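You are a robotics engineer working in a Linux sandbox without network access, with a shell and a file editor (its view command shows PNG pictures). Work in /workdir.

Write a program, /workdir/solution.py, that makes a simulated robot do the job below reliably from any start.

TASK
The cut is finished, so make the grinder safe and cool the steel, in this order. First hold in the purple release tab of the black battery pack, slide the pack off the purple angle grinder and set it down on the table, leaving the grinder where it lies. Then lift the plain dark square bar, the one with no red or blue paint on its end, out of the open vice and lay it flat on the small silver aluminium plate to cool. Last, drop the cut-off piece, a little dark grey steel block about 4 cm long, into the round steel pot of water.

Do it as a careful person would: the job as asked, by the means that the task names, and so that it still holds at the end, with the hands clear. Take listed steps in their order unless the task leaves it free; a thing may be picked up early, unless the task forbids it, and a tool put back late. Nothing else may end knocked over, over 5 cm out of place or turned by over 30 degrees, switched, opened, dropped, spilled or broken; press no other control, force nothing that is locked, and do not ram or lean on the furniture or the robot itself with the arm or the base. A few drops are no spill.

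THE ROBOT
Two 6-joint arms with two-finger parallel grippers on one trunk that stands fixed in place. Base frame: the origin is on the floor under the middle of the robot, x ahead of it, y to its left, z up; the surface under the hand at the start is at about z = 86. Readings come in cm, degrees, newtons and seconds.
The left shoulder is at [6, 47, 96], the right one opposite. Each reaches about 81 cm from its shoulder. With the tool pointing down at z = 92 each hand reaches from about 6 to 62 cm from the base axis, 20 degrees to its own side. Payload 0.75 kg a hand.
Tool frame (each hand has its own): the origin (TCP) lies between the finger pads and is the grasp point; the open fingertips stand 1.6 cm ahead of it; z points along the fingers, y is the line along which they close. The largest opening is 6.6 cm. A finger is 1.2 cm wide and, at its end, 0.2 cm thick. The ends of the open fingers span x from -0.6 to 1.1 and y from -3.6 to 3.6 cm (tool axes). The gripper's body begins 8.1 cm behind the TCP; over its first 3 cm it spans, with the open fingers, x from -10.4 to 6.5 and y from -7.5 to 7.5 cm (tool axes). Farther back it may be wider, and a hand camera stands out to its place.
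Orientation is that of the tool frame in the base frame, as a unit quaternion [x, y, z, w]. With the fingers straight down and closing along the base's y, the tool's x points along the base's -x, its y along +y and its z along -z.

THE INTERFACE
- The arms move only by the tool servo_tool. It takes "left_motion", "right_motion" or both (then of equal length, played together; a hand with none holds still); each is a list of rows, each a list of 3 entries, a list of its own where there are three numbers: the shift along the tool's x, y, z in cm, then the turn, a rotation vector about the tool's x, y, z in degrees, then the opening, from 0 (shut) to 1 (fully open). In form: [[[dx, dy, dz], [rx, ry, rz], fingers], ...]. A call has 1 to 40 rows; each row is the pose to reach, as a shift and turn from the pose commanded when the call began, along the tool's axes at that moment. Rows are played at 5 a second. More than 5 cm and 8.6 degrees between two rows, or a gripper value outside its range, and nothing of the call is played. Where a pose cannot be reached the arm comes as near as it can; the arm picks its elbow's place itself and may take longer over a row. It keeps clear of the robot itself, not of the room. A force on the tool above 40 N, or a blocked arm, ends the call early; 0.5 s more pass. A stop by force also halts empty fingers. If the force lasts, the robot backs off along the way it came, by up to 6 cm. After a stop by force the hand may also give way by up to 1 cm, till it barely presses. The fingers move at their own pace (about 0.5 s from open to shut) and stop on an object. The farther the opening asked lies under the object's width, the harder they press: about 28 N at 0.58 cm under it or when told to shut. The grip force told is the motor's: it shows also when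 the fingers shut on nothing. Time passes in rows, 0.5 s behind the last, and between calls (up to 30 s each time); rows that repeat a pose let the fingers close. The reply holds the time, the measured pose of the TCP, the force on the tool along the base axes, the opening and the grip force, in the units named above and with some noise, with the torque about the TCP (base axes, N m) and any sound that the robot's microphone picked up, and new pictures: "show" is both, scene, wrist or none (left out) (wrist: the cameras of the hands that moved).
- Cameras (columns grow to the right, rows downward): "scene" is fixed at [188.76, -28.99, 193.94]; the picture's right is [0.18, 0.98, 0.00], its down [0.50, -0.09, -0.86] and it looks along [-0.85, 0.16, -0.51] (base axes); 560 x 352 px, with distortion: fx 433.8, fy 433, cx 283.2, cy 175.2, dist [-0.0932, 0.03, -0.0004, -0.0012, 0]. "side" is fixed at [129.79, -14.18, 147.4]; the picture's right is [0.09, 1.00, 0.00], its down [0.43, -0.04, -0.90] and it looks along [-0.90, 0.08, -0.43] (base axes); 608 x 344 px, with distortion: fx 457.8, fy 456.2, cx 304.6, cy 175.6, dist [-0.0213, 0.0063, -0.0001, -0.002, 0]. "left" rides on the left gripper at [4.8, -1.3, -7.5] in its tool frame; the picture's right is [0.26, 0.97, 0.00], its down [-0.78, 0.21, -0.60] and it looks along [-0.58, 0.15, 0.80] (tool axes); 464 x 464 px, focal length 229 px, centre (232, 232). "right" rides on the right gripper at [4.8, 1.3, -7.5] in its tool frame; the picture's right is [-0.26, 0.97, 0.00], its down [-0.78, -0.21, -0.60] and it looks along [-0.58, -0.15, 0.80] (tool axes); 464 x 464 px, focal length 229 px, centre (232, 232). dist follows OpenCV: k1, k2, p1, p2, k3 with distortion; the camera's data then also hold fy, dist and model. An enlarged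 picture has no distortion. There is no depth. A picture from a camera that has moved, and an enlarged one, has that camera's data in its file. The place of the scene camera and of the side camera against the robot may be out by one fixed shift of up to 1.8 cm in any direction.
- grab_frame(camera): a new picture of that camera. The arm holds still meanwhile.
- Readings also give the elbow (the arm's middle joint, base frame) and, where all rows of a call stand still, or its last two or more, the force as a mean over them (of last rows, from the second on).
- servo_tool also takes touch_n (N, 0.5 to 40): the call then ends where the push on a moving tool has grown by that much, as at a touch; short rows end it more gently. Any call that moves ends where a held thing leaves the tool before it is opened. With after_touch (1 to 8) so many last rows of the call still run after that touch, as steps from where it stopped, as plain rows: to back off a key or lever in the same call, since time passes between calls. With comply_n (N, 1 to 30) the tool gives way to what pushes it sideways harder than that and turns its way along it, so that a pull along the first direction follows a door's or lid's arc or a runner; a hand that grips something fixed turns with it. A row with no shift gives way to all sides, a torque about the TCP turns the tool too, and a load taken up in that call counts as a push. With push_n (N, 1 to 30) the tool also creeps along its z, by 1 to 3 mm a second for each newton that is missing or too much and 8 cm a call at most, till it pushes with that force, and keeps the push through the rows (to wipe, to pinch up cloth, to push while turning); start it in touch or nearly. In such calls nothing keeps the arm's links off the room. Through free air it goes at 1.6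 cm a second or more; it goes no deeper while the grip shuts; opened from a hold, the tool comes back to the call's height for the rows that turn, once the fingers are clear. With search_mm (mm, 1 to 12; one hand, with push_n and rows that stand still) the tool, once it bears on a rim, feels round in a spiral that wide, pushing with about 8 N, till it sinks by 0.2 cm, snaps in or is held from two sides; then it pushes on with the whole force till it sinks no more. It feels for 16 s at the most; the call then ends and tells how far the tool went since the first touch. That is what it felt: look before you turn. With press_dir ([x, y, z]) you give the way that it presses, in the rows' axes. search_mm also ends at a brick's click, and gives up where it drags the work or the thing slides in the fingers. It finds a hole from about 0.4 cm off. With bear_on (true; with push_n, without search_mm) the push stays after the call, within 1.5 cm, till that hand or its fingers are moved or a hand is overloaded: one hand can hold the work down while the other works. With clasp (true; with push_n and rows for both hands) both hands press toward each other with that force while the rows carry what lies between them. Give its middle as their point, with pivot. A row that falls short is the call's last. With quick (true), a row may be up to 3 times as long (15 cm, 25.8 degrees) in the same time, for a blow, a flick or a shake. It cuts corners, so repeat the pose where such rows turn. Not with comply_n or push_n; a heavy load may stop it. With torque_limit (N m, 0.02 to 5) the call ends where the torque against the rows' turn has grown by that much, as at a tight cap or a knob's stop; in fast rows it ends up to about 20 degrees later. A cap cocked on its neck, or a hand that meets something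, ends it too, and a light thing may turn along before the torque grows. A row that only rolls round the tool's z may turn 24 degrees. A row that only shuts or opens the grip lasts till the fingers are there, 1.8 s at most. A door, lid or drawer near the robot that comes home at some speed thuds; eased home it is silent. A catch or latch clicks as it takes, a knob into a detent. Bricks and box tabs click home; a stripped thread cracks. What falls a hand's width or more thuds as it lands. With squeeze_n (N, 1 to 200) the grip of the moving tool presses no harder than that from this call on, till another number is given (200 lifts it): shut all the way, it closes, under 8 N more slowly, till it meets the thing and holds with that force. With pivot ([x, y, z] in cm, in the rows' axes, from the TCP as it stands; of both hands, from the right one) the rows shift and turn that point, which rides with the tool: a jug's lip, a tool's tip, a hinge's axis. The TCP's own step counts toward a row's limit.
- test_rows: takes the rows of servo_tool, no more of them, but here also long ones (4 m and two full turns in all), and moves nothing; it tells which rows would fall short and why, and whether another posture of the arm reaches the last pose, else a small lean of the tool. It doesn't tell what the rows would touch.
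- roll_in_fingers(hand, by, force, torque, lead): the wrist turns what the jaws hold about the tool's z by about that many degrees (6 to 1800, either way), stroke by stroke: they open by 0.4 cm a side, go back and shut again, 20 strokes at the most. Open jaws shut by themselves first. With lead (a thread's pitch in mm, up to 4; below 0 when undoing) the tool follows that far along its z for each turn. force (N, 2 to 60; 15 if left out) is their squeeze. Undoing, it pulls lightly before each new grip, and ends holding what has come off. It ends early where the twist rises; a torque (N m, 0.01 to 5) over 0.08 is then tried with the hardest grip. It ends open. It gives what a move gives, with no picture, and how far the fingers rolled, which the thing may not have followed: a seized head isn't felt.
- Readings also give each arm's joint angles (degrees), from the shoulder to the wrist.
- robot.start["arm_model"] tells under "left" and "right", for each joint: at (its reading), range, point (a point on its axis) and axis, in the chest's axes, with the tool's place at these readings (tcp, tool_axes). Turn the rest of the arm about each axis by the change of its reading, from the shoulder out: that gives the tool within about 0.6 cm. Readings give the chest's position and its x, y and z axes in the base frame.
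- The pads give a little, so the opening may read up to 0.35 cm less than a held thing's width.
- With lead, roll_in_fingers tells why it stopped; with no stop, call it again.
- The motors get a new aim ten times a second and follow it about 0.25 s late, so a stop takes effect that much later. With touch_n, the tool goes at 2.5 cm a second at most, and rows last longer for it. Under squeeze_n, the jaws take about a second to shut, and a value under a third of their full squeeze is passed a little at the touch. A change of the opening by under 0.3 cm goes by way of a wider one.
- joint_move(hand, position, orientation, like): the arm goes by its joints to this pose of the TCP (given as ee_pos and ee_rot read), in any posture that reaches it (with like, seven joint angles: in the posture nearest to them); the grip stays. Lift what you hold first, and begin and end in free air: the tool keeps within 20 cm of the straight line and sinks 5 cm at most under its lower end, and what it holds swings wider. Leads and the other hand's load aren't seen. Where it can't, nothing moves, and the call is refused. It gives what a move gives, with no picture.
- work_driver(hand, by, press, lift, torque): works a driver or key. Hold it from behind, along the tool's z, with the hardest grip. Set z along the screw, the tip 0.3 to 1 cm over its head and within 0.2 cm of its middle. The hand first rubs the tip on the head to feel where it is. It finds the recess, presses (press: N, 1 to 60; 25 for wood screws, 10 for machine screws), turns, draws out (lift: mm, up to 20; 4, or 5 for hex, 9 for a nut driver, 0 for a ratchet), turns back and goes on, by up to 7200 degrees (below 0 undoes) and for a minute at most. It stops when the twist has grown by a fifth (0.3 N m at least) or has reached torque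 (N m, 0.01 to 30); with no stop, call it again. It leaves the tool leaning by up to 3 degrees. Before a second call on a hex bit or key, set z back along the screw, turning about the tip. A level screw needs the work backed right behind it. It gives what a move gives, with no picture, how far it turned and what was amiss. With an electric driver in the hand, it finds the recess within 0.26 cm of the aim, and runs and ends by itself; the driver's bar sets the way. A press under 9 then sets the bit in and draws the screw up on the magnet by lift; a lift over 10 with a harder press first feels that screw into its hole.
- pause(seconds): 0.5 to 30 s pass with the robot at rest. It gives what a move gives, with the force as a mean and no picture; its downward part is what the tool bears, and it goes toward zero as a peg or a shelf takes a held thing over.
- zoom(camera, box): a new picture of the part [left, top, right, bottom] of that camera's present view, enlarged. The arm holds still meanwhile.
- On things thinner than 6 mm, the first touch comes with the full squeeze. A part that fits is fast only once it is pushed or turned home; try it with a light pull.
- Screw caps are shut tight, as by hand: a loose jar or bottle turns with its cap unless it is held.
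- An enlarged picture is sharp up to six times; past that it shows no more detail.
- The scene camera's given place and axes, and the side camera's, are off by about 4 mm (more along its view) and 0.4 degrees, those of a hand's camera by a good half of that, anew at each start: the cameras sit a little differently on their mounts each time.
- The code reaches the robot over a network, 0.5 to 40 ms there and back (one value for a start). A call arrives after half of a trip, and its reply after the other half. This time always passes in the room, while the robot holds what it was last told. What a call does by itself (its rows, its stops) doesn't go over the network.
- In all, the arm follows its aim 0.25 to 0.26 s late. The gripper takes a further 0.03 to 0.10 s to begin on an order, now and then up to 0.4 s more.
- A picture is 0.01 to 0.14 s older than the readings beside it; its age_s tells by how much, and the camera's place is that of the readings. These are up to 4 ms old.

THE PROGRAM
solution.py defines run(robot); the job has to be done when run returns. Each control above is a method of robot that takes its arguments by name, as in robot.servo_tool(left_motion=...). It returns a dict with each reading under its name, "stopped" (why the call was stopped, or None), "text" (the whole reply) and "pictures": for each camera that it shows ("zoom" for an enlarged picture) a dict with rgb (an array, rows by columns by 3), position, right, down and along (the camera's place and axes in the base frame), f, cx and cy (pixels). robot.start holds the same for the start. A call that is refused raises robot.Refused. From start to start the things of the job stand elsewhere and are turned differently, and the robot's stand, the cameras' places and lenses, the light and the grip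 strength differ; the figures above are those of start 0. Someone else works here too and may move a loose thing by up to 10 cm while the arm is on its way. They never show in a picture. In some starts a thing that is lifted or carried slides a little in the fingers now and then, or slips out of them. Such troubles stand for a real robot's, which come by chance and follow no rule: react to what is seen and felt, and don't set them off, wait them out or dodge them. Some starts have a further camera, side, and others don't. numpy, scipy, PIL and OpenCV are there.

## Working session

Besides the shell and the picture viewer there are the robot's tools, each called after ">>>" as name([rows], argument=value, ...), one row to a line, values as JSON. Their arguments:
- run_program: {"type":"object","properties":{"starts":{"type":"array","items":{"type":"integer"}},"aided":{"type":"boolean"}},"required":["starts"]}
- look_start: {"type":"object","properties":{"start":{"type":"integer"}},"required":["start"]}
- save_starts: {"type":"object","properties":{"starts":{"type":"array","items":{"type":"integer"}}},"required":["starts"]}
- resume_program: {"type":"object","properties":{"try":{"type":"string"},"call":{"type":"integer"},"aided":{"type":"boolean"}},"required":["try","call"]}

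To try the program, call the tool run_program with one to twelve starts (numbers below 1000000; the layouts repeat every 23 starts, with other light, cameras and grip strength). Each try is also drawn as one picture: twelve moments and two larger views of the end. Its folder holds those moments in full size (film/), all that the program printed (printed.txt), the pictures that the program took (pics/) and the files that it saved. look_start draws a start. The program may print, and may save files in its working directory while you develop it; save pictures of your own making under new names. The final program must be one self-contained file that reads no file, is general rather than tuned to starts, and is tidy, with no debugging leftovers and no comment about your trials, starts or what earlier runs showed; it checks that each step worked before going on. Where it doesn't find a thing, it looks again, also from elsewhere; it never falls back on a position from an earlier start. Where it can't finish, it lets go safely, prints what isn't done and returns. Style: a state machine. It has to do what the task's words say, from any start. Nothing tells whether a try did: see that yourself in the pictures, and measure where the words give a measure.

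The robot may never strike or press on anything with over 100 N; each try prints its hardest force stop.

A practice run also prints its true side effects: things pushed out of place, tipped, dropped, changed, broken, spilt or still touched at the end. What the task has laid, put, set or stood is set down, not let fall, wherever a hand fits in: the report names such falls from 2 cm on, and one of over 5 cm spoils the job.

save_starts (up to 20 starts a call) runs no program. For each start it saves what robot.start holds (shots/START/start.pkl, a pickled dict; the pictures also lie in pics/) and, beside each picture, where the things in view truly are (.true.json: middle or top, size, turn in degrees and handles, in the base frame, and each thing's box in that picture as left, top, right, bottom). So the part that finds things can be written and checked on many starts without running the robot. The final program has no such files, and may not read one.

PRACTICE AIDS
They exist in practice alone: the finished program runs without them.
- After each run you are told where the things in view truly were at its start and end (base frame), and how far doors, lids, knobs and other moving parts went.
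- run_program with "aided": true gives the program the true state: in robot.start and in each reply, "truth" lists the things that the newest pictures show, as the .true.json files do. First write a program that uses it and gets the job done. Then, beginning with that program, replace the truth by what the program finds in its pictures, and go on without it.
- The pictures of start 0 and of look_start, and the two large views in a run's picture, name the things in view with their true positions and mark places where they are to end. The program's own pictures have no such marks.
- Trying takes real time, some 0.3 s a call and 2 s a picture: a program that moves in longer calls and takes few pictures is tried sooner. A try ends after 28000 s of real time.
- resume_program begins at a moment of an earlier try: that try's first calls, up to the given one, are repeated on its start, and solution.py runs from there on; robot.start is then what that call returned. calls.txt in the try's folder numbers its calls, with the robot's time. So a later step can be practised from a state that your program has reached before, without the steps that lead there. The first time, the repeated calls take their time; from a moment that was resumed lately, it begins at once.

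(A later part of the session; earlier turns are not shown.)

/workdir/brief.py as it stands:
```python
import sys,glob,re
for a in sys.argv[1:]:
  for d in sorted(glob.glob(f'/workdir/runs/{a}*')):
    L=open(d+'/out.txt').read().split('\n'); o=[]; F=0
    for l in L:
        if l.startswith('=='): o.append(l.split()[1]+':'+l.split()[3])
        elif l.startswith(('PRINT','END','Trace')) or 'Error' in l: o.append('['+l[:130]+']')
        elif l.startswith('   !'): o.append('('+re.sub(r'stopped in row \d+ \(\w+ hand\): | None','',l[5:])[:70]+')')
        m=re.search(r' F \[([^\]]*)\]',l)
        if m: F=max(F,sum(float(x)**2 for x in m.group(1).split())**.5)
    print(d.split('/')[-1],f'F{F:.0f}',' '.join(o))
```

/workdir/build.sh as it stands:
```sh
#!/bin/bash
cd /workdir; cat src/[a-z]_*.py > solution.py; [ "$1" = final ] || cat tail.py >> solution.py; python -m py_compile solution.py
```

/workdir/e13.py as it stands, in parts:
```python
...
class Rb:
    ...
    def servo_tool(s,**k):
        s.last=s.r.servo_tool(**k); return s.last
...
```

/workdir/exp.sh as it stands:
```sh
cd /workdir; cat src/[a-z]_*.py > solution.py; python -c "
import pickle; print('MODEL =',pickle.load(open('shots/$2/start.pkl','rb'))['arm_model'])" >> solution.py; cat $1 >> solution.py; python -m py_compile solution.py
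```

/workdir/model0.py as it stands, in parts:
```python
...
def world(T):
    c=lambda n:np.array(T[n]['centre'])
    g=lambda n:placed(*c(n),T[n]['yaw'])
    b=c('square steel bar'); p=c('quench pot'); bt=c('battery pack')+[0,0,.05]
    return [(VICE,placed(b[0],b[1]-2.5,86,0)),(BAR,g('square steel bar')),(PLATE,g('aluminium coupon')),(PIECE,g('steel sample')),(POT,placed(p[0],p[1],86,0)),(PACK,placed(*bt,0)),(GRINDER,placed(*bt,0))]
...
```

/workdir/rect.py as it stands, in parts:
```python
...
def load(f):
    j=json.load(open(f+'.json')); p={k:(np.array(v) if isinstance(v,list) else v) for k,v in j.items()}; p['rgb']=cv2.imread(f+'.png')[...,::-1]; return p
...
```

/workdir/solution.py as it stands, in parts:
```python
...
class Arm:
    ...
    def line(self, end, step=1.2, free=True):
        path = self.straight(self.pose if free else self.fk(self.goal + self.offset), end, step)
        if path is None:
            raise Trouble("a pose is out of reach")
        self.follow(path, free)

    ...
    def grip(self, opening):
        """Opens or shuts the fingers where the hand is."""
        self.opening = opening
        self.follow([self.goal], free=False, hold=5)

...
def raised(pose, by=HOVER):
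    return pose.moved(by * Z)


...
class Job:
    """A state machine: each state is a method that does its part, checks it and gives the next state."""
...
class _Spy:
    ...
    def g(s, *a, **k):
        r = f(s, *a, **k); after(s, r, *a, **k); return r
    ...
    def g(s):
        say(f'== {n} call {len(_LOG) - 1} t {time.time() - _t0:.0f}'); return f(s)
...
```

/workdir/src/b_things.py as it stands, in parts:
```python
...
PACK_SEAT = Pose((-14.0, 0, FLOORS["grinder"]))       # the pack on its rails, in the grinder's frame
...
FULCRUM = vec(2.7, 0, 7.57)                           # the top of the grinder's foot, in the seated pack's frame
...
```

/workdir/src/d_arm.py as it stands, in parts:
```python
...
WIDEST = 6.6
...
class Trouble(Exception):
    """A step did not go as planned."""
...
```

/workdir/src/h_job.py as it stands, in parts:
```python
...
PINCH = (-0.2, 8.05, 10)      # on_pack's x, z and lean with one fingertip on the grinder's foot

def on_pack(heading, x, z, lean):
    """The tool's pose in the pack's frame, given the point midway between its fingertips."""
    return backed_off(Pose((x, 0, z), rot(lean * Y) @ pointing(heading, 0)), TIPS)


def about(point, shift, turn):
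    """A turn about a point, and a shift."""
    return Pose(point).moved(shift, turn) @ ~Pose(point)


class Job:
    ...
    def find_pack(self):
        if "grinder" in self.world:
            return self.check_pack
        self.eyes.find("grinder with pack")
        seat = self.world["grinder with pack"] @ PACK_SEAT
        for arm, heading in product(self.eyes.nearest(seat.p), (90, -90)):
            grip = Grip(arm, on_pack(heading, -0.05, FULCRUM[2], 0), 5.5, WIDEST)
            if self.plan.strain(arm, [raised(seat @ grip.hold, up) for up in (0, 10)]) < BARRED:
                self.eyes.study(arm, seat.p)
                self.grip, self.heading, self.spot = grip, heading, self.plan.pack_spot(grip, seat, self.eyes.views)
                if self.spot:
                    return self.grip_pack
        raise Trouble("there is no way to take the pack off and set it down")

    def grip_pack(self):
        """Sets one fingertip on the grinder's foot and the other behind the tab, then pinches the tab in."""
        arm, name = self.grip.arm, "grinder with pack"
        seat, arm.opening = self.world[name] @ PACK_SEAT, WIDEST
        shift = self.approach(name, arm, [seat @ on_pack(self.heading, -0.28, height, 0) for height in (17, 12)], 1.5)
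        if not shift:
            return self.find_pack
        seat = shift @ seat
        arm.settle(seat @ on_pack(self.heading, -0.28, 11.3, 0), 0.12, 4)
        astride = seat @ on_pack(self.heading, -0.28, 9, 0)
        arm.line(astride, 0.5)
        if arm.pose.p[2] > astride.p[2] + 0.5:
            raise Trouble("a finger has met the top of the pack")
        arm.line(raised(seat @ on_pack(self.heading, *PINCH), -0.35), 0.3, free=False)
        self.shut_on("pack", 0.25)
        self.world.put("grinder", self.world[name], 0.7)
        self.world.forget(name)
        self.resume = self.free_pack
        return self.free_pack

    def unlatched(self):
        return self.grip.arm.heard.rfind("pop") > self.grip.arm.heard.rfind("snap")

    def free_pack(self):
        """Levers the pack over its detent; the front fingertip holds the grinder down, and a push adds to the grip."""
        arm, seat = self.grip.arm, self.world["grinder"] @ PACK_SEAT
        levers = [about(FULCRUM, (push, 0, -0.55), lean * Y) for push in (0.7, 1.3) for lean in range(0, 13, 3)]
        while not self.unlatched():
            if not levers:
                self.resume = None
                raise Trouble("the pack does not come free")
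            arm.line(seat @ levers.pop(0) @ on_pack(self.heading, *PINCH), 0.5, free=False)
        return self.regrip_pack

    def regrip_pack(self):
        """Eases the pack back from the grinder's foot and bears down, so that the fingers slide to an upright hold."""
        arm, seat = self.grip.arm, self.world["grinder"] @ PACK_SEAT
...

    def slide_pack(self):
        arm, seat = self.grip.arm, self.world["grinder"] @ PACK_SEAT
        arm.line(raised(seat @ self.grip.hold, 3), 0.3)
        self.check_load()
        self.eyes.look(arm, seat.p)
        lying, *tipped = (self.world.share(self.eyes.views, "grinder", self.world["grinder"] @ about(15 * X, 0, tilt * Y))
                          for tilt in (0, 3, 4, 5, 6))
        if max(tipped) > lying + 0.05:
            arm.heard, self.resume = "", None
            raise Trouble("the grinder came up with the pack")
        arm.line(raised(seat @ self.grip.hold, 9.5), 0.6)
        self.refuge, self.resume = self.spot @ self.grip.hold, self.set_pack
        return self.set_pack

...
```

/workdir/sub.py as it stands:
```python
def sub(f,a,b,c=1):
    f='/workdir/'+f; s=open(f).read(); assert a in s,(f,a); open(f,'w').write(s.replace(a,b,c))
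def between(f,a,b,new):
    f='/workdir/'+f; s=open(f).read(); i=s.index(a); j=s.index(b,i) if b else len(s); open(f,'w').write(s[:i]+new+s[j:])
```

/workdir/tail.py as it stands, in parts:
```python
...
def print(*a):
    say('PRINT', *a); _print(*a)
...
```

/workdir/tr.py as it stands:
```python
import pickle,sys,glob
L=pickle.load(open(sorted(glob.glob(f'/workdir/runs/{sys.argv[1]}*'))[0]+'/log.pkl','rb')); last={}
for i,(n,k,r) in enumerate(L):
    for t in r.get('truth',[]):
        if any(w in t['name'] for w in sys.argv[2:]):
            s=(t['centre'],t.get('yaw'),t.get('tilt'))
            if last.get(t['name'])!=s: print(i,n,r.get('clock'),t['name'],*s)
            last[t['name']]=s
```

View /workdir/runs/027_start44/film.png

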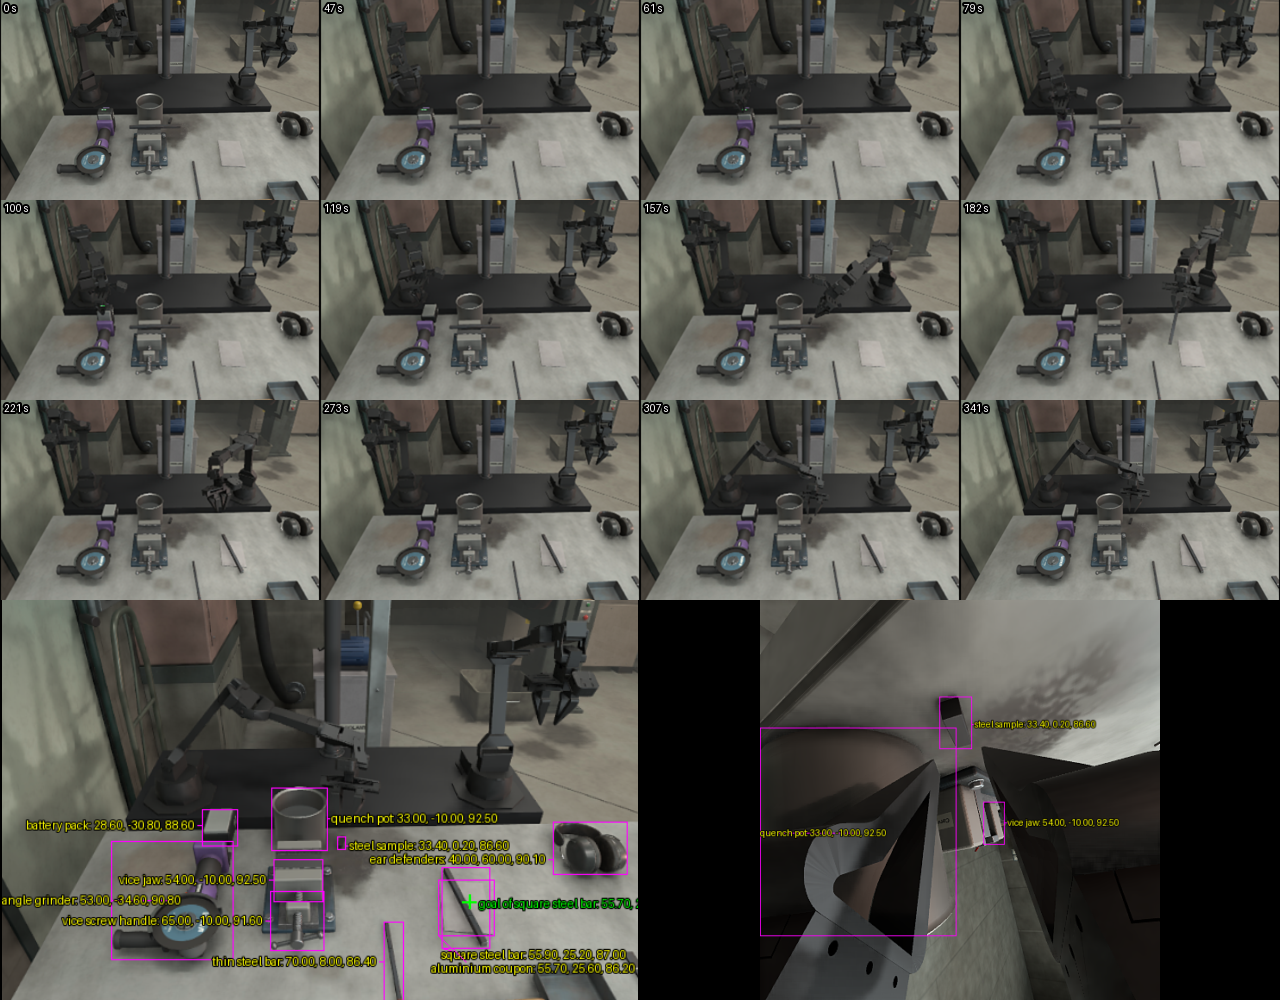

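```bash
cd /workdir && python - <<'E'
import pickle
L=pickle.load(open('runs/027_start44/log.pkl','rb'))
for i in range(39,46):
    n,k,r=L[i]
    print(i,n,r.get('clock'),r.get('right_ee_pos'),r.get('right_gripper_width'),r.get('right_grip_force'),r.get('right_contact_force'), len(k.get('right_motion',[])))
print(L[44][1]['right_motion'][-1], L[40][1]['right_motion'][-1])
print(L[44][2]['text'][:700])
E
cat runs/027_start44/calls.txt | sed -n 38,47p | cut -c1-150
cat > e14.py <<'E'
np.set_printoptions(precision=2,suppress=True,linewidth=200)
_f=open('out.txt','w')
def say(*a): _f.write(' '.join(map(str,a))+'\n'); _f.flush()
def run(robot):
    for k in range(22):
        r=robot.servo_tool(right_motion=[[[0,0,-0.45],[0,0,0],0]]); T={t['name']:t for t in r['truth']}
        b=T.get('battery pack',{})
        say(r['clock'],r['right_ee_pos'],r['right_contact_force'],r['right_gripper_width'],r['right_grip_force'],b.get('centre'),b.get('tilt'),round(r['right_ee_pos'][2]-b.get('centre',[0,0,0])[2],2),r['stopped'],r.get('heard'))
        if r['stopped']: break
E
./exp.sh e14.py 21
```

```text
39 servo_tool 97.3 [38.27, -30.34, 96.26] 5.31 24.7 [10.4, 3.5, 9.2] 8
40 servo_tool 100.2 [38.03, -30.62, 98.32] 5.31 24.5 [0.1, 1.3, -15.1] 12
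41 zoom None None None None None 0
42 zoom None None None None None 0
43 grab_frame None None None None None 0
44 servo_tool 105.9 [38.15, -30.7, 104.59] 0.02 20.6 [6.2, 2.8, 6.5] 15
45 servo_tool 107.7 [38.14, -30.71, 104.55] 6.58 0.0 [3.6, 2.9, -0.1] 6
[[-0.09592648618158606, 0.10472436467944135, -7.237334344865445], [1.0303681560280933, 0.033484250085145786, -0.1421411528262094], 0.0] [[0.07752444015605064, -0.10429955887906317, -3.788384419678863], [0.23065891019327625, -0.6185370971760845, -0.051791828513690824], 0.0]
clock: 105.9
left_ee_pos: [29.99, 47.08, 115.79]
left_ee_rot: [0.0, 1.0, 0.0, -0.006]
left_contact_force: [0.5, 0.3, 0.2]
left_wrist_torque: [-0.01, -0.01, -0.02]
left_gripper_width: 6.6
left_grip_force: 0.1
left_joint angles: [-0.2, -19.2, 0.0, 90.8, 0.0, 109.1, -0.2]
left_elbow: [1.84, 46.99, 126.32]
right_ee_pos: [38.15, -30.7, 104.59]
right_ee_rot: [0.731, -0.682, -0.001, -0.015]
right_contact_force: [6.2, 2.8, 6.5]
right_wrist_torque: [-0.06, 0.26, 0.0]
right_gripper_width: 0.02
right_grip_force: 20.6
right_joint angles: [26.5, -0.8, 0.0, 93.7, 0.6, 85.5, -67.6]
right_elbow: [10.88, -44.39, 126.28]
right joints allow a turn about the tool's z of: [240.0, -100.0]
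chest position: [-0.0, -
38 95.1 s servo_tool
39 97.3 s servo_tool
40 100.2 s servo_tool
41 100.2 s zoom
42 100.5 s zoom
43 100.7 s grab_frame
44 105.9 s servo_tool
45 107.7 s servo_tool
46 107.7 s zoom
47 107.9 s zoombash: ./exp.sh: Permission denied
```

>>> resume_program(try="027_start44", call=40, aided=true)

```text
start 44: the program ran to its end; ended at 100 s after 0 calls; force stops 0; side effects: battery a is still touched; battery a release is still touched; picture: runs/028_start44/film.png
truly, at the start (base frame, cm): angle grinder middle [52.4, -34.7, 90.8], turned 0.0 degrees; square steel bar middle [47.6, -7.5, 95.1], turned 90.0 degrees; aluminium coupon middle [55.7, 25.1, 86.2], turned -6.0 degrees; steel sample middle [33.0, 0.0, 86.6], turned 162.0 degrees; quench pot middle [33.0, -10.0, 92.5], turned 90.0 degrees; battery release tab middle [35.5, -30.5, 96.2], turned to -0.0 degrees (shut 0.0, open 14.0); battery pack middle [38.3, -30.5, 92.1], turned 0.0 degrees; ear defenders middle [40.0, 60.0, 90.1], turned 90.0 degrees; vice jaw middle [54.0, -10.0, 92.5], slid to 3.0 (shut 0.0, open 3.2)
truly, at the end (base frame, cm): angle grinder middle [52.0, -34.8, 91.5], turned 0.0 degrees; square steel bar middle [47.6, -7.5, 95.1], turned 90.0 degrees; aluminium coupon middle [55.7, 25.1, 86.2], turned -6.0 degrees; steel sample middle [33.0, 0.0, 86.6], turned 162.0 degrees; quench pot middle [33.0, -10.0, 92.5], turned 90.0 degrees; battery release tab middle [35.6, -30.7, 97.7], turned to 9.5 degrees (shut 0.0, open 14.0); battery pack middle [38.0, -30.7, 93.5], turned 0.0 degrees; grinder switch middle [54.2, -34.1, 90.2], slid to 0.0 (shut 0.0, open 1.2); vice jaw middle [54.0, -10.0, 92.5], slid to 3.0 (shut 0.0, open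 3.2); cut-off disc middle [65.2, -30.6, 94.4], turned to 0.0 degrees (shut 0.0, open 360.0); ear defenders middle [40.0, 60.0, 90.1], turned 90.0 degrees; vice screw handle middle [65.0, -10.0, 91.6], turned to 2700.0 degrees (shut 0.0, open 2880.0)
truly, parts that move: battery release tab turns from 0 (shut) to 14 (open) degrees: -0 at the start, -0 to 14 on the way, 9.5 at the end; vice jaw slides from 0 (shut) to 32 (open) mm: 30 at the start, 30 to 30 on the way, 30 at the end; cut-off disc turns from 0 (shut) to 360 (open) degrees: 0 at the start, 0 to 0 on the way, 0 at the end; vice screw handle turns from 0 (shut) to 2880 (open) degrees: 2700 at the start, 2700 to 2700 on the way, 2700 at the end; grinder switch slides from 0 (shut) to 12 (open) mm: 0 at the start, 0 to 0 on the way, 0 at the end
e search(near, self.STRAY)
            ~~~~~~^^^^^^^^^^^^^^^^^^^^^^^^^^
  File "solution.py", line 833, in search
    return Search(name, rest.moved((TABLE + FLOORS.get(on, 0)) * Z), views, masks).run(centre, reach, **turned)
           ~~~~~~~~~~~~~~~~~~~~~~~~~~~~~~~~~~~~~~~~~~~~~~~~~~~~~~~~~~~~~~~~~~~~~~~~~~~^^^^^^^^^^^^^^^^^^^^^^^^^
  File "solution.py", line 420, in run
    side = max(0.4 * min(np.linalg.norm(view.pose.p - centre) for view in self.views), 8.0)
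                     ~~~^^^^^^^^^^^^^^^^^^^^^^^^^^^^^^^^^^^^^^^^^^^^^^^^^^^^^^^^^^^^^
ValueError: min() iterable argument is empty
```

```bash
cd /workdir && chmod +x exp.sh; python tr.py 027 grinder pack tab | grep -v switch | sed -n 1,60p; echo; python tr.py 025_start44 grinder pack | grep -v switch| head -30;  echo; python tr.py 025_start28 grinder pack | grep -v switch| head -30; sed -n 64,70p runs/027_start44/out.txt | cut -c1-250
```

```text
0 start 0.0 angle grinder [52.4, -34.7, 90.8] 0.0 0
0 start 0.0 battery release tab [35.5, -30.5, 96.2] None None
0 start 0.0 battery pack [38.3, -30.5, 92.1] 0.0 0
26 servo_tool 71.8 battery release tab [35.8, -30.5, 96.1] None None
27 servo_tool 73.2 angle grinder [52.7, -34.7, 90.8] 0.0 0
27 servo_tool 73.2 battery release tab [36.1, -30.4, 96.1] None None
27 servo_tool 73.2 battery pack [38.6, -30.4, 92.1] 0.0 0
28 servo_tool 74.7 angle grinder [52.9, -34.6, 90.8] 0.0 0
28 servo_tool 74.7 battery release tab [36.3, -30.3, 96.2] None None
28 servo_tool 74.7 battery pack [38.8, -30.3, 92.2] 0.0 0
29 servo_tool 76.2 battery release tab [36.6, -30.3, 96.4] None None
29 servo_tool 76.2 battery pack [38.8, -30.3, 92.2] 0.0 4
30 servo_tool 78.6 battery release tab [36.3, -30.3, 96.1] None None
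30 servo_tool 78.6 battery pack [38.8, -30.3, 92.1] 0.0 0
32 servo_tool 82.9 battery release tab [36.1, -30.3, 96.2] None None
33 servo_tool 85.4 battery release tab [36.3, -30.3, 96.2] None None
33 servo_tool 85.4 battery pack [38.8, -30.3, 92.2] 0.0 0
36 servo_tool 90.0 angle grinder [53.0, -34.6, 90.8] 0.0 0
36 servo_tool 90.0 battery release tab [36.7, -30.3, 96.4] None None
36 servo_tool 90.0 battery pack [38.9, -30.3, 92.2] 0.0 4
37 servo_tool 93.0 battery release tab [36.2, -30.3, 96.2] None None
37 servo_tool 93.0 battery pack [38.7, -30.3, 92.1] 0.0 1
38 servo_tool 95.1 battery release tab [36.1, -30.3, 96.1] None None
38 servo_tool 95.1 battery pack [38.6, -30.3, 92.1] 0.0 0
39 servo_tool 97.3 battery release tab [35.9, -30.3, 96.1] None None
39 servo_tool 97.3 battery pack [38.5, -30.3, 92.1] 0.0 1
40 servo_tool 100.2 battery release tab [35.7, -30.6, 98.2] None None
40 servo_tool 100.2 battery pack [38.2, -30.7, 94.2] 0.0 1
44 servo_tool 105.9 battery pack [28.6, -30.8, 88.6] 180.0 90
44 servo_tool 105.9 battery release tab [24.6, -30.8, 85.8] None None

0 start 0.0 angle grinder [52.4, -34.7, 90.8] 0.0 0
0 start 0.0 battery pack [38.3, -30.5, 92.1] 0.0 0
24 servo_tool 69.7 angle grinder [52.7, -34.7, 90.8] 0.0 0
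24 servo_tool 69.7 battery pack [38.6, -30.4, 92.1] 0.0 0
25 servo_tool 71.3 angle grinder [52.8, -34.6, 90.8] 0.0 0
25 servo_tool 71.3 battery pack [38.7, -30.4, 92.2] 0.0 0
26 servo_tool 72.8 angle grinder [52.9, -34.6, 90.8] 0.0 0
26 servo_tool 72.8 battery pack [38.7, -30.3, 92.2] 0.0 3
27 servo_tool 76.1 battery pack [28.7, -30.2, 88.6] 172.0 90

0 start 0.0 angle grinder [52.4, -24.7, 90.8] 0.0 0
0 start 0.0 battery pack [38.3, -20.5, 92.1] 0.0 0
26 servo_tool 74.5 angle grinder [52.6, -24.6, 90.8] 0.0 0
26 servo_tool 74.5 battery pack [38.5, -20.4, 92.1] 0.0 0
27 servo_tool 76.0 angle grinder [52.7, -24.6, 90.8] 0.0 0
27 servo_tool 76.0 battery pack [38.7, -20.3, 92.1] 0.0 0
28 servo_tool 77.5 battery pack [38.6, -20.3, 92.2] 0.0 4
29 servo_tool 80.3 angle grinder [52.8, -24.6, 90.8] 0.0 0
29 servo_tool 80.3 battery pack [37.9, -21.0, 93.7] 0.0 5
31 zoom None battery pack [37.9, -20.9, 93.7] 0.0 5
33 servo_tool 86.8 battery pack [37.9, -20.4, 101.3] 1.0 4
34 servo_tool 89.7 battery pack [34.9, -32.0, 101.5] 1.0 4
35 servo_tool 92.0 battery pack [35.1, -32.0, 94.2] 1.0 4
36 servo_tool 94.0 battery pack [35.0, -32.1, 91.8] 0.0 4
37 servo_tool 95.1 battery pack [35.0, -32.1, 91.4] 0.0 4
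38 servo_tool 96.2 battery pack [35.1, -32.1, 91.4] 0.0 4
39 servo_tool 97.3 battery pack [35.1, -32.1, 91.4] 0.0 5
41 servo_tool 100.4 battery pack [35.0, -32.1, 91.4] 0.0 4
42 servo_tool 102.7 battery pack [34.7, -32.1, 91.2] 0.0 0
      line 40 [ 37.85 -30.43  99.02] err [-0.01 -0.06 -0.72] [-0.32  0.91 -0.06] F [  0.1   1.3 -15.1] w 5.31
   held [('battery ', [38.2, -30.7, 94.2], 1)]
   view 14 call 43 scene vice 0.92/176 pot 0.84/46 bar 1.02/54 grind 0.70/96
   view 15 call 43 side vice 0.77/280 pot 0.82/116 bar 0.84/56 grind 0.61/58
   view 16 call 43 right vice 0.82/51 pot 0.65/42 bar 0.85/23 plate 0.69/15 grind 0.89/18 [ 0.8  -0.04  0.08 -0.82  0.23  4.64] 0.35
   ! 44 stopped in row 12 (right hand): the held thing left the tool; the commanded pose is now the measured one None
PRINT slide_pack: stopped in row 12 (right hand): the held thing left the tool; the commanded pose is now the measured one
```

```bash
cd /workdir && ./build.sh && cat >> solution.py <<'E'
def _slide(s):
    arm=s.grip.arm; start=arm.pose
    for k in range(1,26):
        try: arm.line(raised(start,0.45*k),0.5)
        except Trouble as t: say('T',t); break
        finally:
            r=s.robot.last; b=_T['battery pack']; g=_T['angle grinder']
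            say('X',r['clock'],r['right_ee_pos'],r['right_gripper_width'],r['right_grip_force'],b['centre'],b['tilt'],round(r['right_ee_pos'][2]-b['centre'][2],2),g['centre'])
    return None
Job.slide_pack=_slide
E
```

```text
(no output)
```

>>> run_program(starts=[44], aided=true)

```text
start 44: the program ran to its end; ended at 311 s after 136 calls; force stops 0; side effects: battery a is still touched; battery a release is still touched; picture: runs/029_start44/film.png
truly, at the start (base frame, cm): angle grinder middle [52.4, -34.7, 90.8], turned 0.0 degrees; square steel bar middle [47.6, -7.5, 95.1], turned 90.0 degrees; aluminium coupon middle [55.7, 25.1, 86.2], turned -6.0 degrees; steel sample middle [33.0, 0.0, 86.6], turned 162.0 degrees; quench pot middle [33.0, -10.0, 92.5], turned 90.0 degrees; battery release tab middle [35.5, -30.5, 96.2], turned to -0.0 degrees (shut 0.0, open 14.0); battery pack middle [38.3, -30.5, 92.1], turned 0.0 degrees; ear defenders middle [40.0, 60.0, 90.1], turned 90.0 degrees; vice jaw middle [54.0, -10.0, 92.5], slid to 3.0 (shut 0.0, open 3.2)
truly, at the end (base frame, cm): angle grinder middle [53.9, -34.5, 90.8], turned 1.0 degrees; square steel bar middle [47.6, -7.5, 95.1], turned 90.0 degrees; aluminium coupon middle [55.7, 25.1, 86.2], turned -6.0 degrees; steel sample middle [33.0, 0.0, 86.6], turned 162.0 degrees; quench pot middle [33.0, -10.0, 92.5], turned 90.0 degrees; battery release tab middle [36.6, -30.6, 107.3], turned to 12.7 degrees (shut 0.0, open 14.0); battery pack middle [39.2, -30.6, 103.3], turned 1.0 degrees; grinder switch middle [56.1, -33.7, 89.6], slid to 0.0 (shut 0.0, open 1.2); vice jaw middle [54.0, -10.0, 92.5], slid to 3.0 (shut 0.0, open 3.2); cut-off disc middle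 [66.9, -30.1, 94.3], turned to 0.0 degrees (shut 0.0, open 360.0); ear defenders middle [40.0, 60.0, 90.1], turned 90.0 degrees; vice screw handle middle [65.0, -10.0, 91.6], turned to 2700.0 degrees (shut 0.0, open 2880.0)
truly, parts that move: battery release tab turns from 0 (shut) to 14 (open) degrees: -0 at the start, -0 to 14 on the way, 12.7 at the end; vice jaw slides from 0 (shut) to 32 (open) mm: 30 at the start, 30 to 30 on the way, 30 at the end; cut-off disc turns from 0 (shut) to 360 (open) degrees: 0 at the start, 0 to 0 on the way, 0 at the end; vice screw handle turns from 0 (shut) to 2880 (open) degrees: 2700 at the start, 2700 to 2700 on the way, 2700 at the end; grinder switch slides from 0 (shut) to 12 (open) mm: 0 at the start, 0 to 0 on the way, 0 at the end
free_pack: the pack does not come free
free_pack: the pack does not come free
Not done: the pack is not off the grinder and set down on the table
Not done: the bar is not laid on the plate
Not done: the piece is not in the pot
```

```bash
cd /workdir && python brief.py 029; grep "^X\|^T" runs/029*/out.txt
```

```text
029_start44 F28 survey:0 find_pack:4 grip_pack:14 (24 click) free_pack:24 (27 pop) regrip_pack:27 (28 snap) free_pack:30 [PRINT free_pack: the pack does not come free] recover:40 find_pack:46 check_pack:46 find_pack:52 grip_pack:52 (63 click) free_pack:63 (66 pop) regrip_pack:66 (67 snap) free_pack:69 [PRINT free_pack: the pack does not come free] recover:79 find_pack:85 check_pack:85 find_pack:91 grip_pack:91 (99 click) free_pack:99 (102 pop) regrip_pack:102 (103 snap) free_pack:105 (108 pop) regrip_pack:108 [PRINT Not done: the pack is not off the grinder and set down on the table] [PRINT Not done: the bar is not laid on the plate] [PRINT Not done: the piece is not in the pot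] [END t 468]
X 283.30 [38.88, -30.41, 96.33] 5.32 24.40 [39.1, -30.5, 92.2] 1 4.13 [53.9, -34.5, 90.8]
X 284.60 [39.07, -30.29, 97.1] 5.32 23.90 [39.3, -30.4, 93.0] 1 4.10 [53.9, -34.5, 90.8]
X 285.80 [39.08, -30.26, 97.48] 5.32 24.20 [39.3, -30.4, 93.0] 1 4.48 [53.9, -34.5, 90.8]
X 287.10 [39.11, -30.36, 98.24] 5.32 24.40 [39.3, -30.5, 93.8] 1 4.44 [53.9, -34.5, 90.8]
X 288.20 [39.05, -30.36, 98.73] 5.32 24.10 [39.2, -30.5, 94.3] 1 4.43 [53.9, -34.5, 90.8]
X 289.40 [39.01, -30.37, 99.2] 5.32 24.10 [39.2, -30.5, 94.8] 1 4.40 [53.9, -34.5, 90.8]
X 290.50 [39.01, -30.28, 99.61] 5.32 24.00 [39.2, -30.4, 95.2] 1 4.41 [53.9, -34.5, 90.8]
X 291.70 [39.0, -30.3, 100.0] 5.32 24.30 [39.2, -30.5, 95.5] 1 4.50 [53.9, -34.5, 90.8]
X 292.80 [39.0, -30.29, 100.43] 5.32 24.60 [39.2, -30.4, 96.0] 1 4.43 [53.9, -34.5, 90.8]
X 293.90 [39.03, -30.34, 100.94] 5.32 24.70 [39.3, -30.5, 96.5] 1 4.44 [53.9, -34.5, 90.8]
X 295.10 [39.03, -30.29, 101.52] 5.32 24.30 [39.3, -30.5, 97.1] 1 4.42 [53.9, -34.5, 90.8]
X 296.20 [39.0, -30.25, 101.85] 5.32 24.40 [39.2, -30.4, 97.4] 1 4.45 [53.9, -34.5, 90.8]
X 297.40 [38.99, -30.26, 102.21] 5.32 24.20 [39.2, -30.4, 97.8] 1 4.41 [53.9, -34.5, 90.8]
X 298.50 [39.1, -30.36, 102.52] 5.32 24.40 [39.3, -30.5, 98.1] 1 4.42 [53.9, -34.5, 90.8]
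X 299.80 [38.98, -30.21, 103.08] 5.32 24.30 [39.2, -30.4, 98.7] 1 4.38 [53.9, -34.5, 90.8]
X 301.00 [39.07, -30.37, 103.69] 5.32 24.60 [39.3, -30.5, 99.3] 1 4.39 [53.9, -34.5, 90.8]
X 302.10 [39.1, -30.41, 104.08] 5.32 24.50 [39.3, -30.6, 99.7] 1 4.38 [53.9, -34.5, 90.8]
X 303.30 [39.03, -30.29, 104.51] 5.32 24.10 [39.2, -30.5, 100.1] 1 4.41 [53.9, -34.5, 90.8]
X 304.40 [39.02, -30.28, 105.13] 5.32 24.10 [39.2, -30.5, 100.7] 1 4.43 [53.9, -34.5, 90.8]
X 305.50 [39.01, -30.37, 105.57] 5.32 24.50 [39.2, -30.5, 101.1] 1 4.47 [53.9, -34.5, 90.8]
X 306.70 [38.99, -30.3, 105.76] 5.32 24.30 [39.2, -30.5, 101.3] 1 4.46 [53.9, -34.5, 90.8]
X 307.80 [38.99, -30.34, 106.38] 5.32 24.30 [39.2, -30.6, 101.9] 1 4.48 [53.9, -34.5, 90.8]
X 309.00 [38.98, -30.33, 106.77] 5.32 23.90 [39.2, -30.5, 102.3] 1 4.47 [53.9, -34.5, 90.8]
X 310.10 [38.98, -30.3, 107.23] 5.32 24.10 [39.2, -30.5, 102.8] 1 4.43 [53.9, -34.5, 90.8]
X 311.20 [39.0, -30.39, 107.79] 5.32 24.30 [39.2, -30.6, 103.3] 1 4.49 [53.9, -34.5, 90.8]
```

```bash
cd /workdir && python - <<'E'
from sub import *
f='src/h_job.py'
sub(f,"on_pack(heading, -0.05, FULCRUM[2], 0), 5.5, WIDEST)","on_pack(heading, -0.2, 8.05, 10), 5.5, WIDEST)")
sub(f,"arm.line(raised(seat @ on_pack(self.heading, *PINCH), -0.35), 0.3, free=False)","arm.line(raised(seat @ self.grip.hold, -0.35), 0.3, free=False)")
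between(f,'    def unlatched(self):','    def slide_pack','''    def free_pack(self):
        """Levers the pack over its detent; the front fingertip holds the grinder down, and a push adds to the grip."""
        arm, seat = self.grip.arm, self.world["grinder"] @ PACK_SEAT
        levers = [about(FULCRUM, (push, 0, -0.55), lean * Y) for push in (0.7, 1.3) for lean in range(0, 13, 3)]
        while arm.heard.rfind("pop") <= arm.heard.rfind("snap"):
            if not levers:
                self.resume = None
                raise Trouble("the pack does not come free")
            arm.line(seat @ levers.pop(0) @ self.grip.hold, 0.5, free=False)
        self.resume = self.slide_pack
        return self.slide_pack

''')
between(f,'PINCH = ','def on_pack(heading','')
E
./build.sh; cat t4.py; cat off.py; grep -n "== grip_piece" -A12 runs/027_start44/out.txt | cut -c1-220 | head -70
```

```text
from lib import *
for i in map(int,sys.argv[1:]):
    rb=Fake(); rb.start=pickle.load(open(f'shots/{i}/start.pkl','rb')); T=truth(i)
    arms={s:Arm(rb,s) for s in('left','right')}; W=World(arms); P=Planner(W); L,R=arms['left'],arms['right']
    for n,p in T.items(): W.put(n,p)
    t0=time.time(); g=P.stick_grip('bar',[L,R],35,P.laying); o=f'{i:2d} {time.time()-t0:.0f}s '
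    tl=lambda h:-np.degrees(np.arcsin(h.R[2,0]))*-1
    if g:
        c,p=P.laying(g); q=g.arm.ik(W['bar']@g.hold)
        o+=f"bar {g.arm.side[0]} off {g.hold.p[0]} tilt {tl(g.hold):.0f} op {g.opening:.1f} el {q[2]:.0f} lay c {c:.1f} dev {wrap((p@~g.hold).yaw-W['plate'].yaw,180):.0f} q {g.arm.ik(p).round()}"
        W.put('bar',p@~g.hold)
    t0=time.time(); d=lru_cache(P.dropping); g=P.stick_grip('piece',[L,R],0,lambda g:d(g.arm,g.span)); o+=f' | {time.time()-t0:.0f}s {W["piece"].p[:2]} '
    if g:
        c,p=d(g.arm,g.span); o+=f"{g.arm.side[0]} tilt {tl(g.hold):.0f} op {g.opening:.1f} el {g.arm.ik(W['piece']@g.hold)[2]:.0f} room {P.hand_room([W['piece']@g.hold],g.opening,'piece'):.1f} drop c {c:.1f} tilt {tl(p):.0f} el {g.arm.ik(p)[2]:.0f}"
    print(o,flush=True)
"""Offline replay of logged pictures."""
import pickle,sys,os,glob,time
exec(''.join(open('/workdir/src/'+f).read() for f in sorted(os.listdir('/workdir/src')) if f.endswith('.py')))
np.set_printoptions(precision=2,suppress=True,linewidth=200)
def unpack(r):
    r=dict(r); r['pictures']={k:dict(p,rgb=cv2.imdecode(p['rgb'],1)) for k,p in r.get('pictures',{}).items()}; return r
class Replay:
    Refused=type('Refused',(Exception,),{})
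    def __init__(s,run,side=True):
        s.log=pickle.load(open(sorted(glob.glob(f'/workdir/runs/{run}*'))[0]+'/log.pkl','rb')); s.start=unpack(s.log[0][2]); s.i=0
        s.T={t['name']:t for t in s.start.get('truth',[])}
        if not side: s.start['pictures'].pop('side',None)
    def __getattr__(s,n):
        def f(**k):
            s.i+=1
            while s.log[s.i][0]!=n or s.log[s.i][1].get('camera')!=k.get('camera'): s.i+=1
            s.T.update({t['name']:t for t in s.log[s.i][2].get('truth',[])})
            return unpack(s.log[s.i][2])
        return f
M={'bar':'square steel bar','plate':'aluminium coupon','piece':'steel sample','pot':'quench pot','pack':'battery pack'}
190:== grip_piece call 113 t 365
191-   grip ('right', array([0.  , 0.  , 1.84]), array([ 0.67,  0.  , -0.74]), array([-0.74,  0.  , -0.67]), np.float64(3.4000000000000004))
192-   go right [ 22.56  -0.1  103.85] z [ 0.34  0.   -0.94] q [ 78.  25.  61. -19.  89.  73.] err [ 0.14  0.19 -0.01]
193-   view 56 call 120 scene vice 0.90/237 pot 0.77/103 plate 0.91/13 piece 0.72/17
194-   view 57 call 120 side vice 0.84/214 pot 0.93/58 plate 0.74/3 grind 0.57/12 pack 0.84/26 bar 1.00/13 piece 0.88/23
195-   view 58 call 120 right vice 0.67/95 pot 0.60/42 grind 0.67/6 pack 0.76/14 piece 0.73/15 [ 0.29  0.11 -0.17 -0.98 -0.04  4.56] 0.30
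196-   grip ('right', array([0.  , 0.  , 1.84]), array([ 0.67,  0.  , -0.74]), array([-0.74,  0.  , -0.67]), np.float64(3.4000000000000004))
197-PRINT grip_piece: there is no clear way for the arm
198-== recover call 120 t 389
199-      grip 3.40 3.40
200-   let go
201-== find_piece call 121 t 393
202-   view 59 call 123 scene vice 0.90/237 pot 0.78/103 plate 0.91/13 piece 0.72/17
--
205:== grip_piece call 123 t 396
206-   grip ('right', array([0.  , 0.  , 1.84]), array([ 0.67,  0.  , -0.74]), array([-0.74,  0.  , -0.67]), np.float64(3.4000000000000004))
207-PRINT grip_piece: there is no clear way for the arm
208-== recover call 123 t 398
209-      grip 3.40 3.40
210-   let go
211-== find_piece call 124 t 401
212-   view 61 call 126 scene vice 0.90/237 pot 0.78/103 plate 0.91/13 piece 0.72/17
213-   view 62 call 126 side vice 0.84/214 pot 0.93/58 plate 0.76/3 grind 0.60/12 pack 0.84/26 bar 1.00/13 piece 0.88/23
214-   firm piece True 0.81 0.00 [-0.14 -0.08  0.05]
215:== grip_piece call 126 t 404
216-   grip ('right', array([0.  , 0.  , 1.84]), array([ 0.67,  0.  , -0.74]), array([-0.74,  0.  , -0.67]), np.float64(3.4000000000000004))
217-   go right [28.41  1.36 93.04] z [ 0.64 -0.21 -0.74] q [ 79.  41.  62. -41.  85. 100.] err [ 0.03  0.03 -0.1 ]
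218-   view 63 call 128 right vice 0.69/77 pot 0.77/26 plate 0.60/4 pack 0.33/10 piece 0.80/23 [ 0.3   0.1  -0.2  -1.13  0.16  4.36] 0.30
219-   firm piece True 0.80 0.01 [-0.13 -0.09  0.09]
220-   sees piece True 0.80 [-0.13 -0.09  0.09]
221-   firm piece True 0.80 0.01 [-0.13 -0.09  0.09]
222-      line 129 [30.96  0.52 90.07] err [-0.08  0.14 -0.12] [-0.02 -0.09  0.09] F [0.8 4.7 5.7] w 3.40
223-   view 64 call 130 right vice 0.70/69 pot 0.80/19 piece 0.82/27 [ 0.3   0.08 -0.2  -0.92  0.2   4.38] 0.32
224-   firm piece True 0.82 0.02 [-0.13 -0.1   0.04]
225-   sees piece True 0.82 [-0.13 -0.1   0.04]
226-   firm piece True 0.82 0.02 [-0.13 -0.1   0.04]
227-      line 131 [30.96  0.52 90.07] err [ 0.04  0.02 -0.09] [-0.07  0.03 -0.05] F [ 3.1 17.1 -4.8] w 3.40
```

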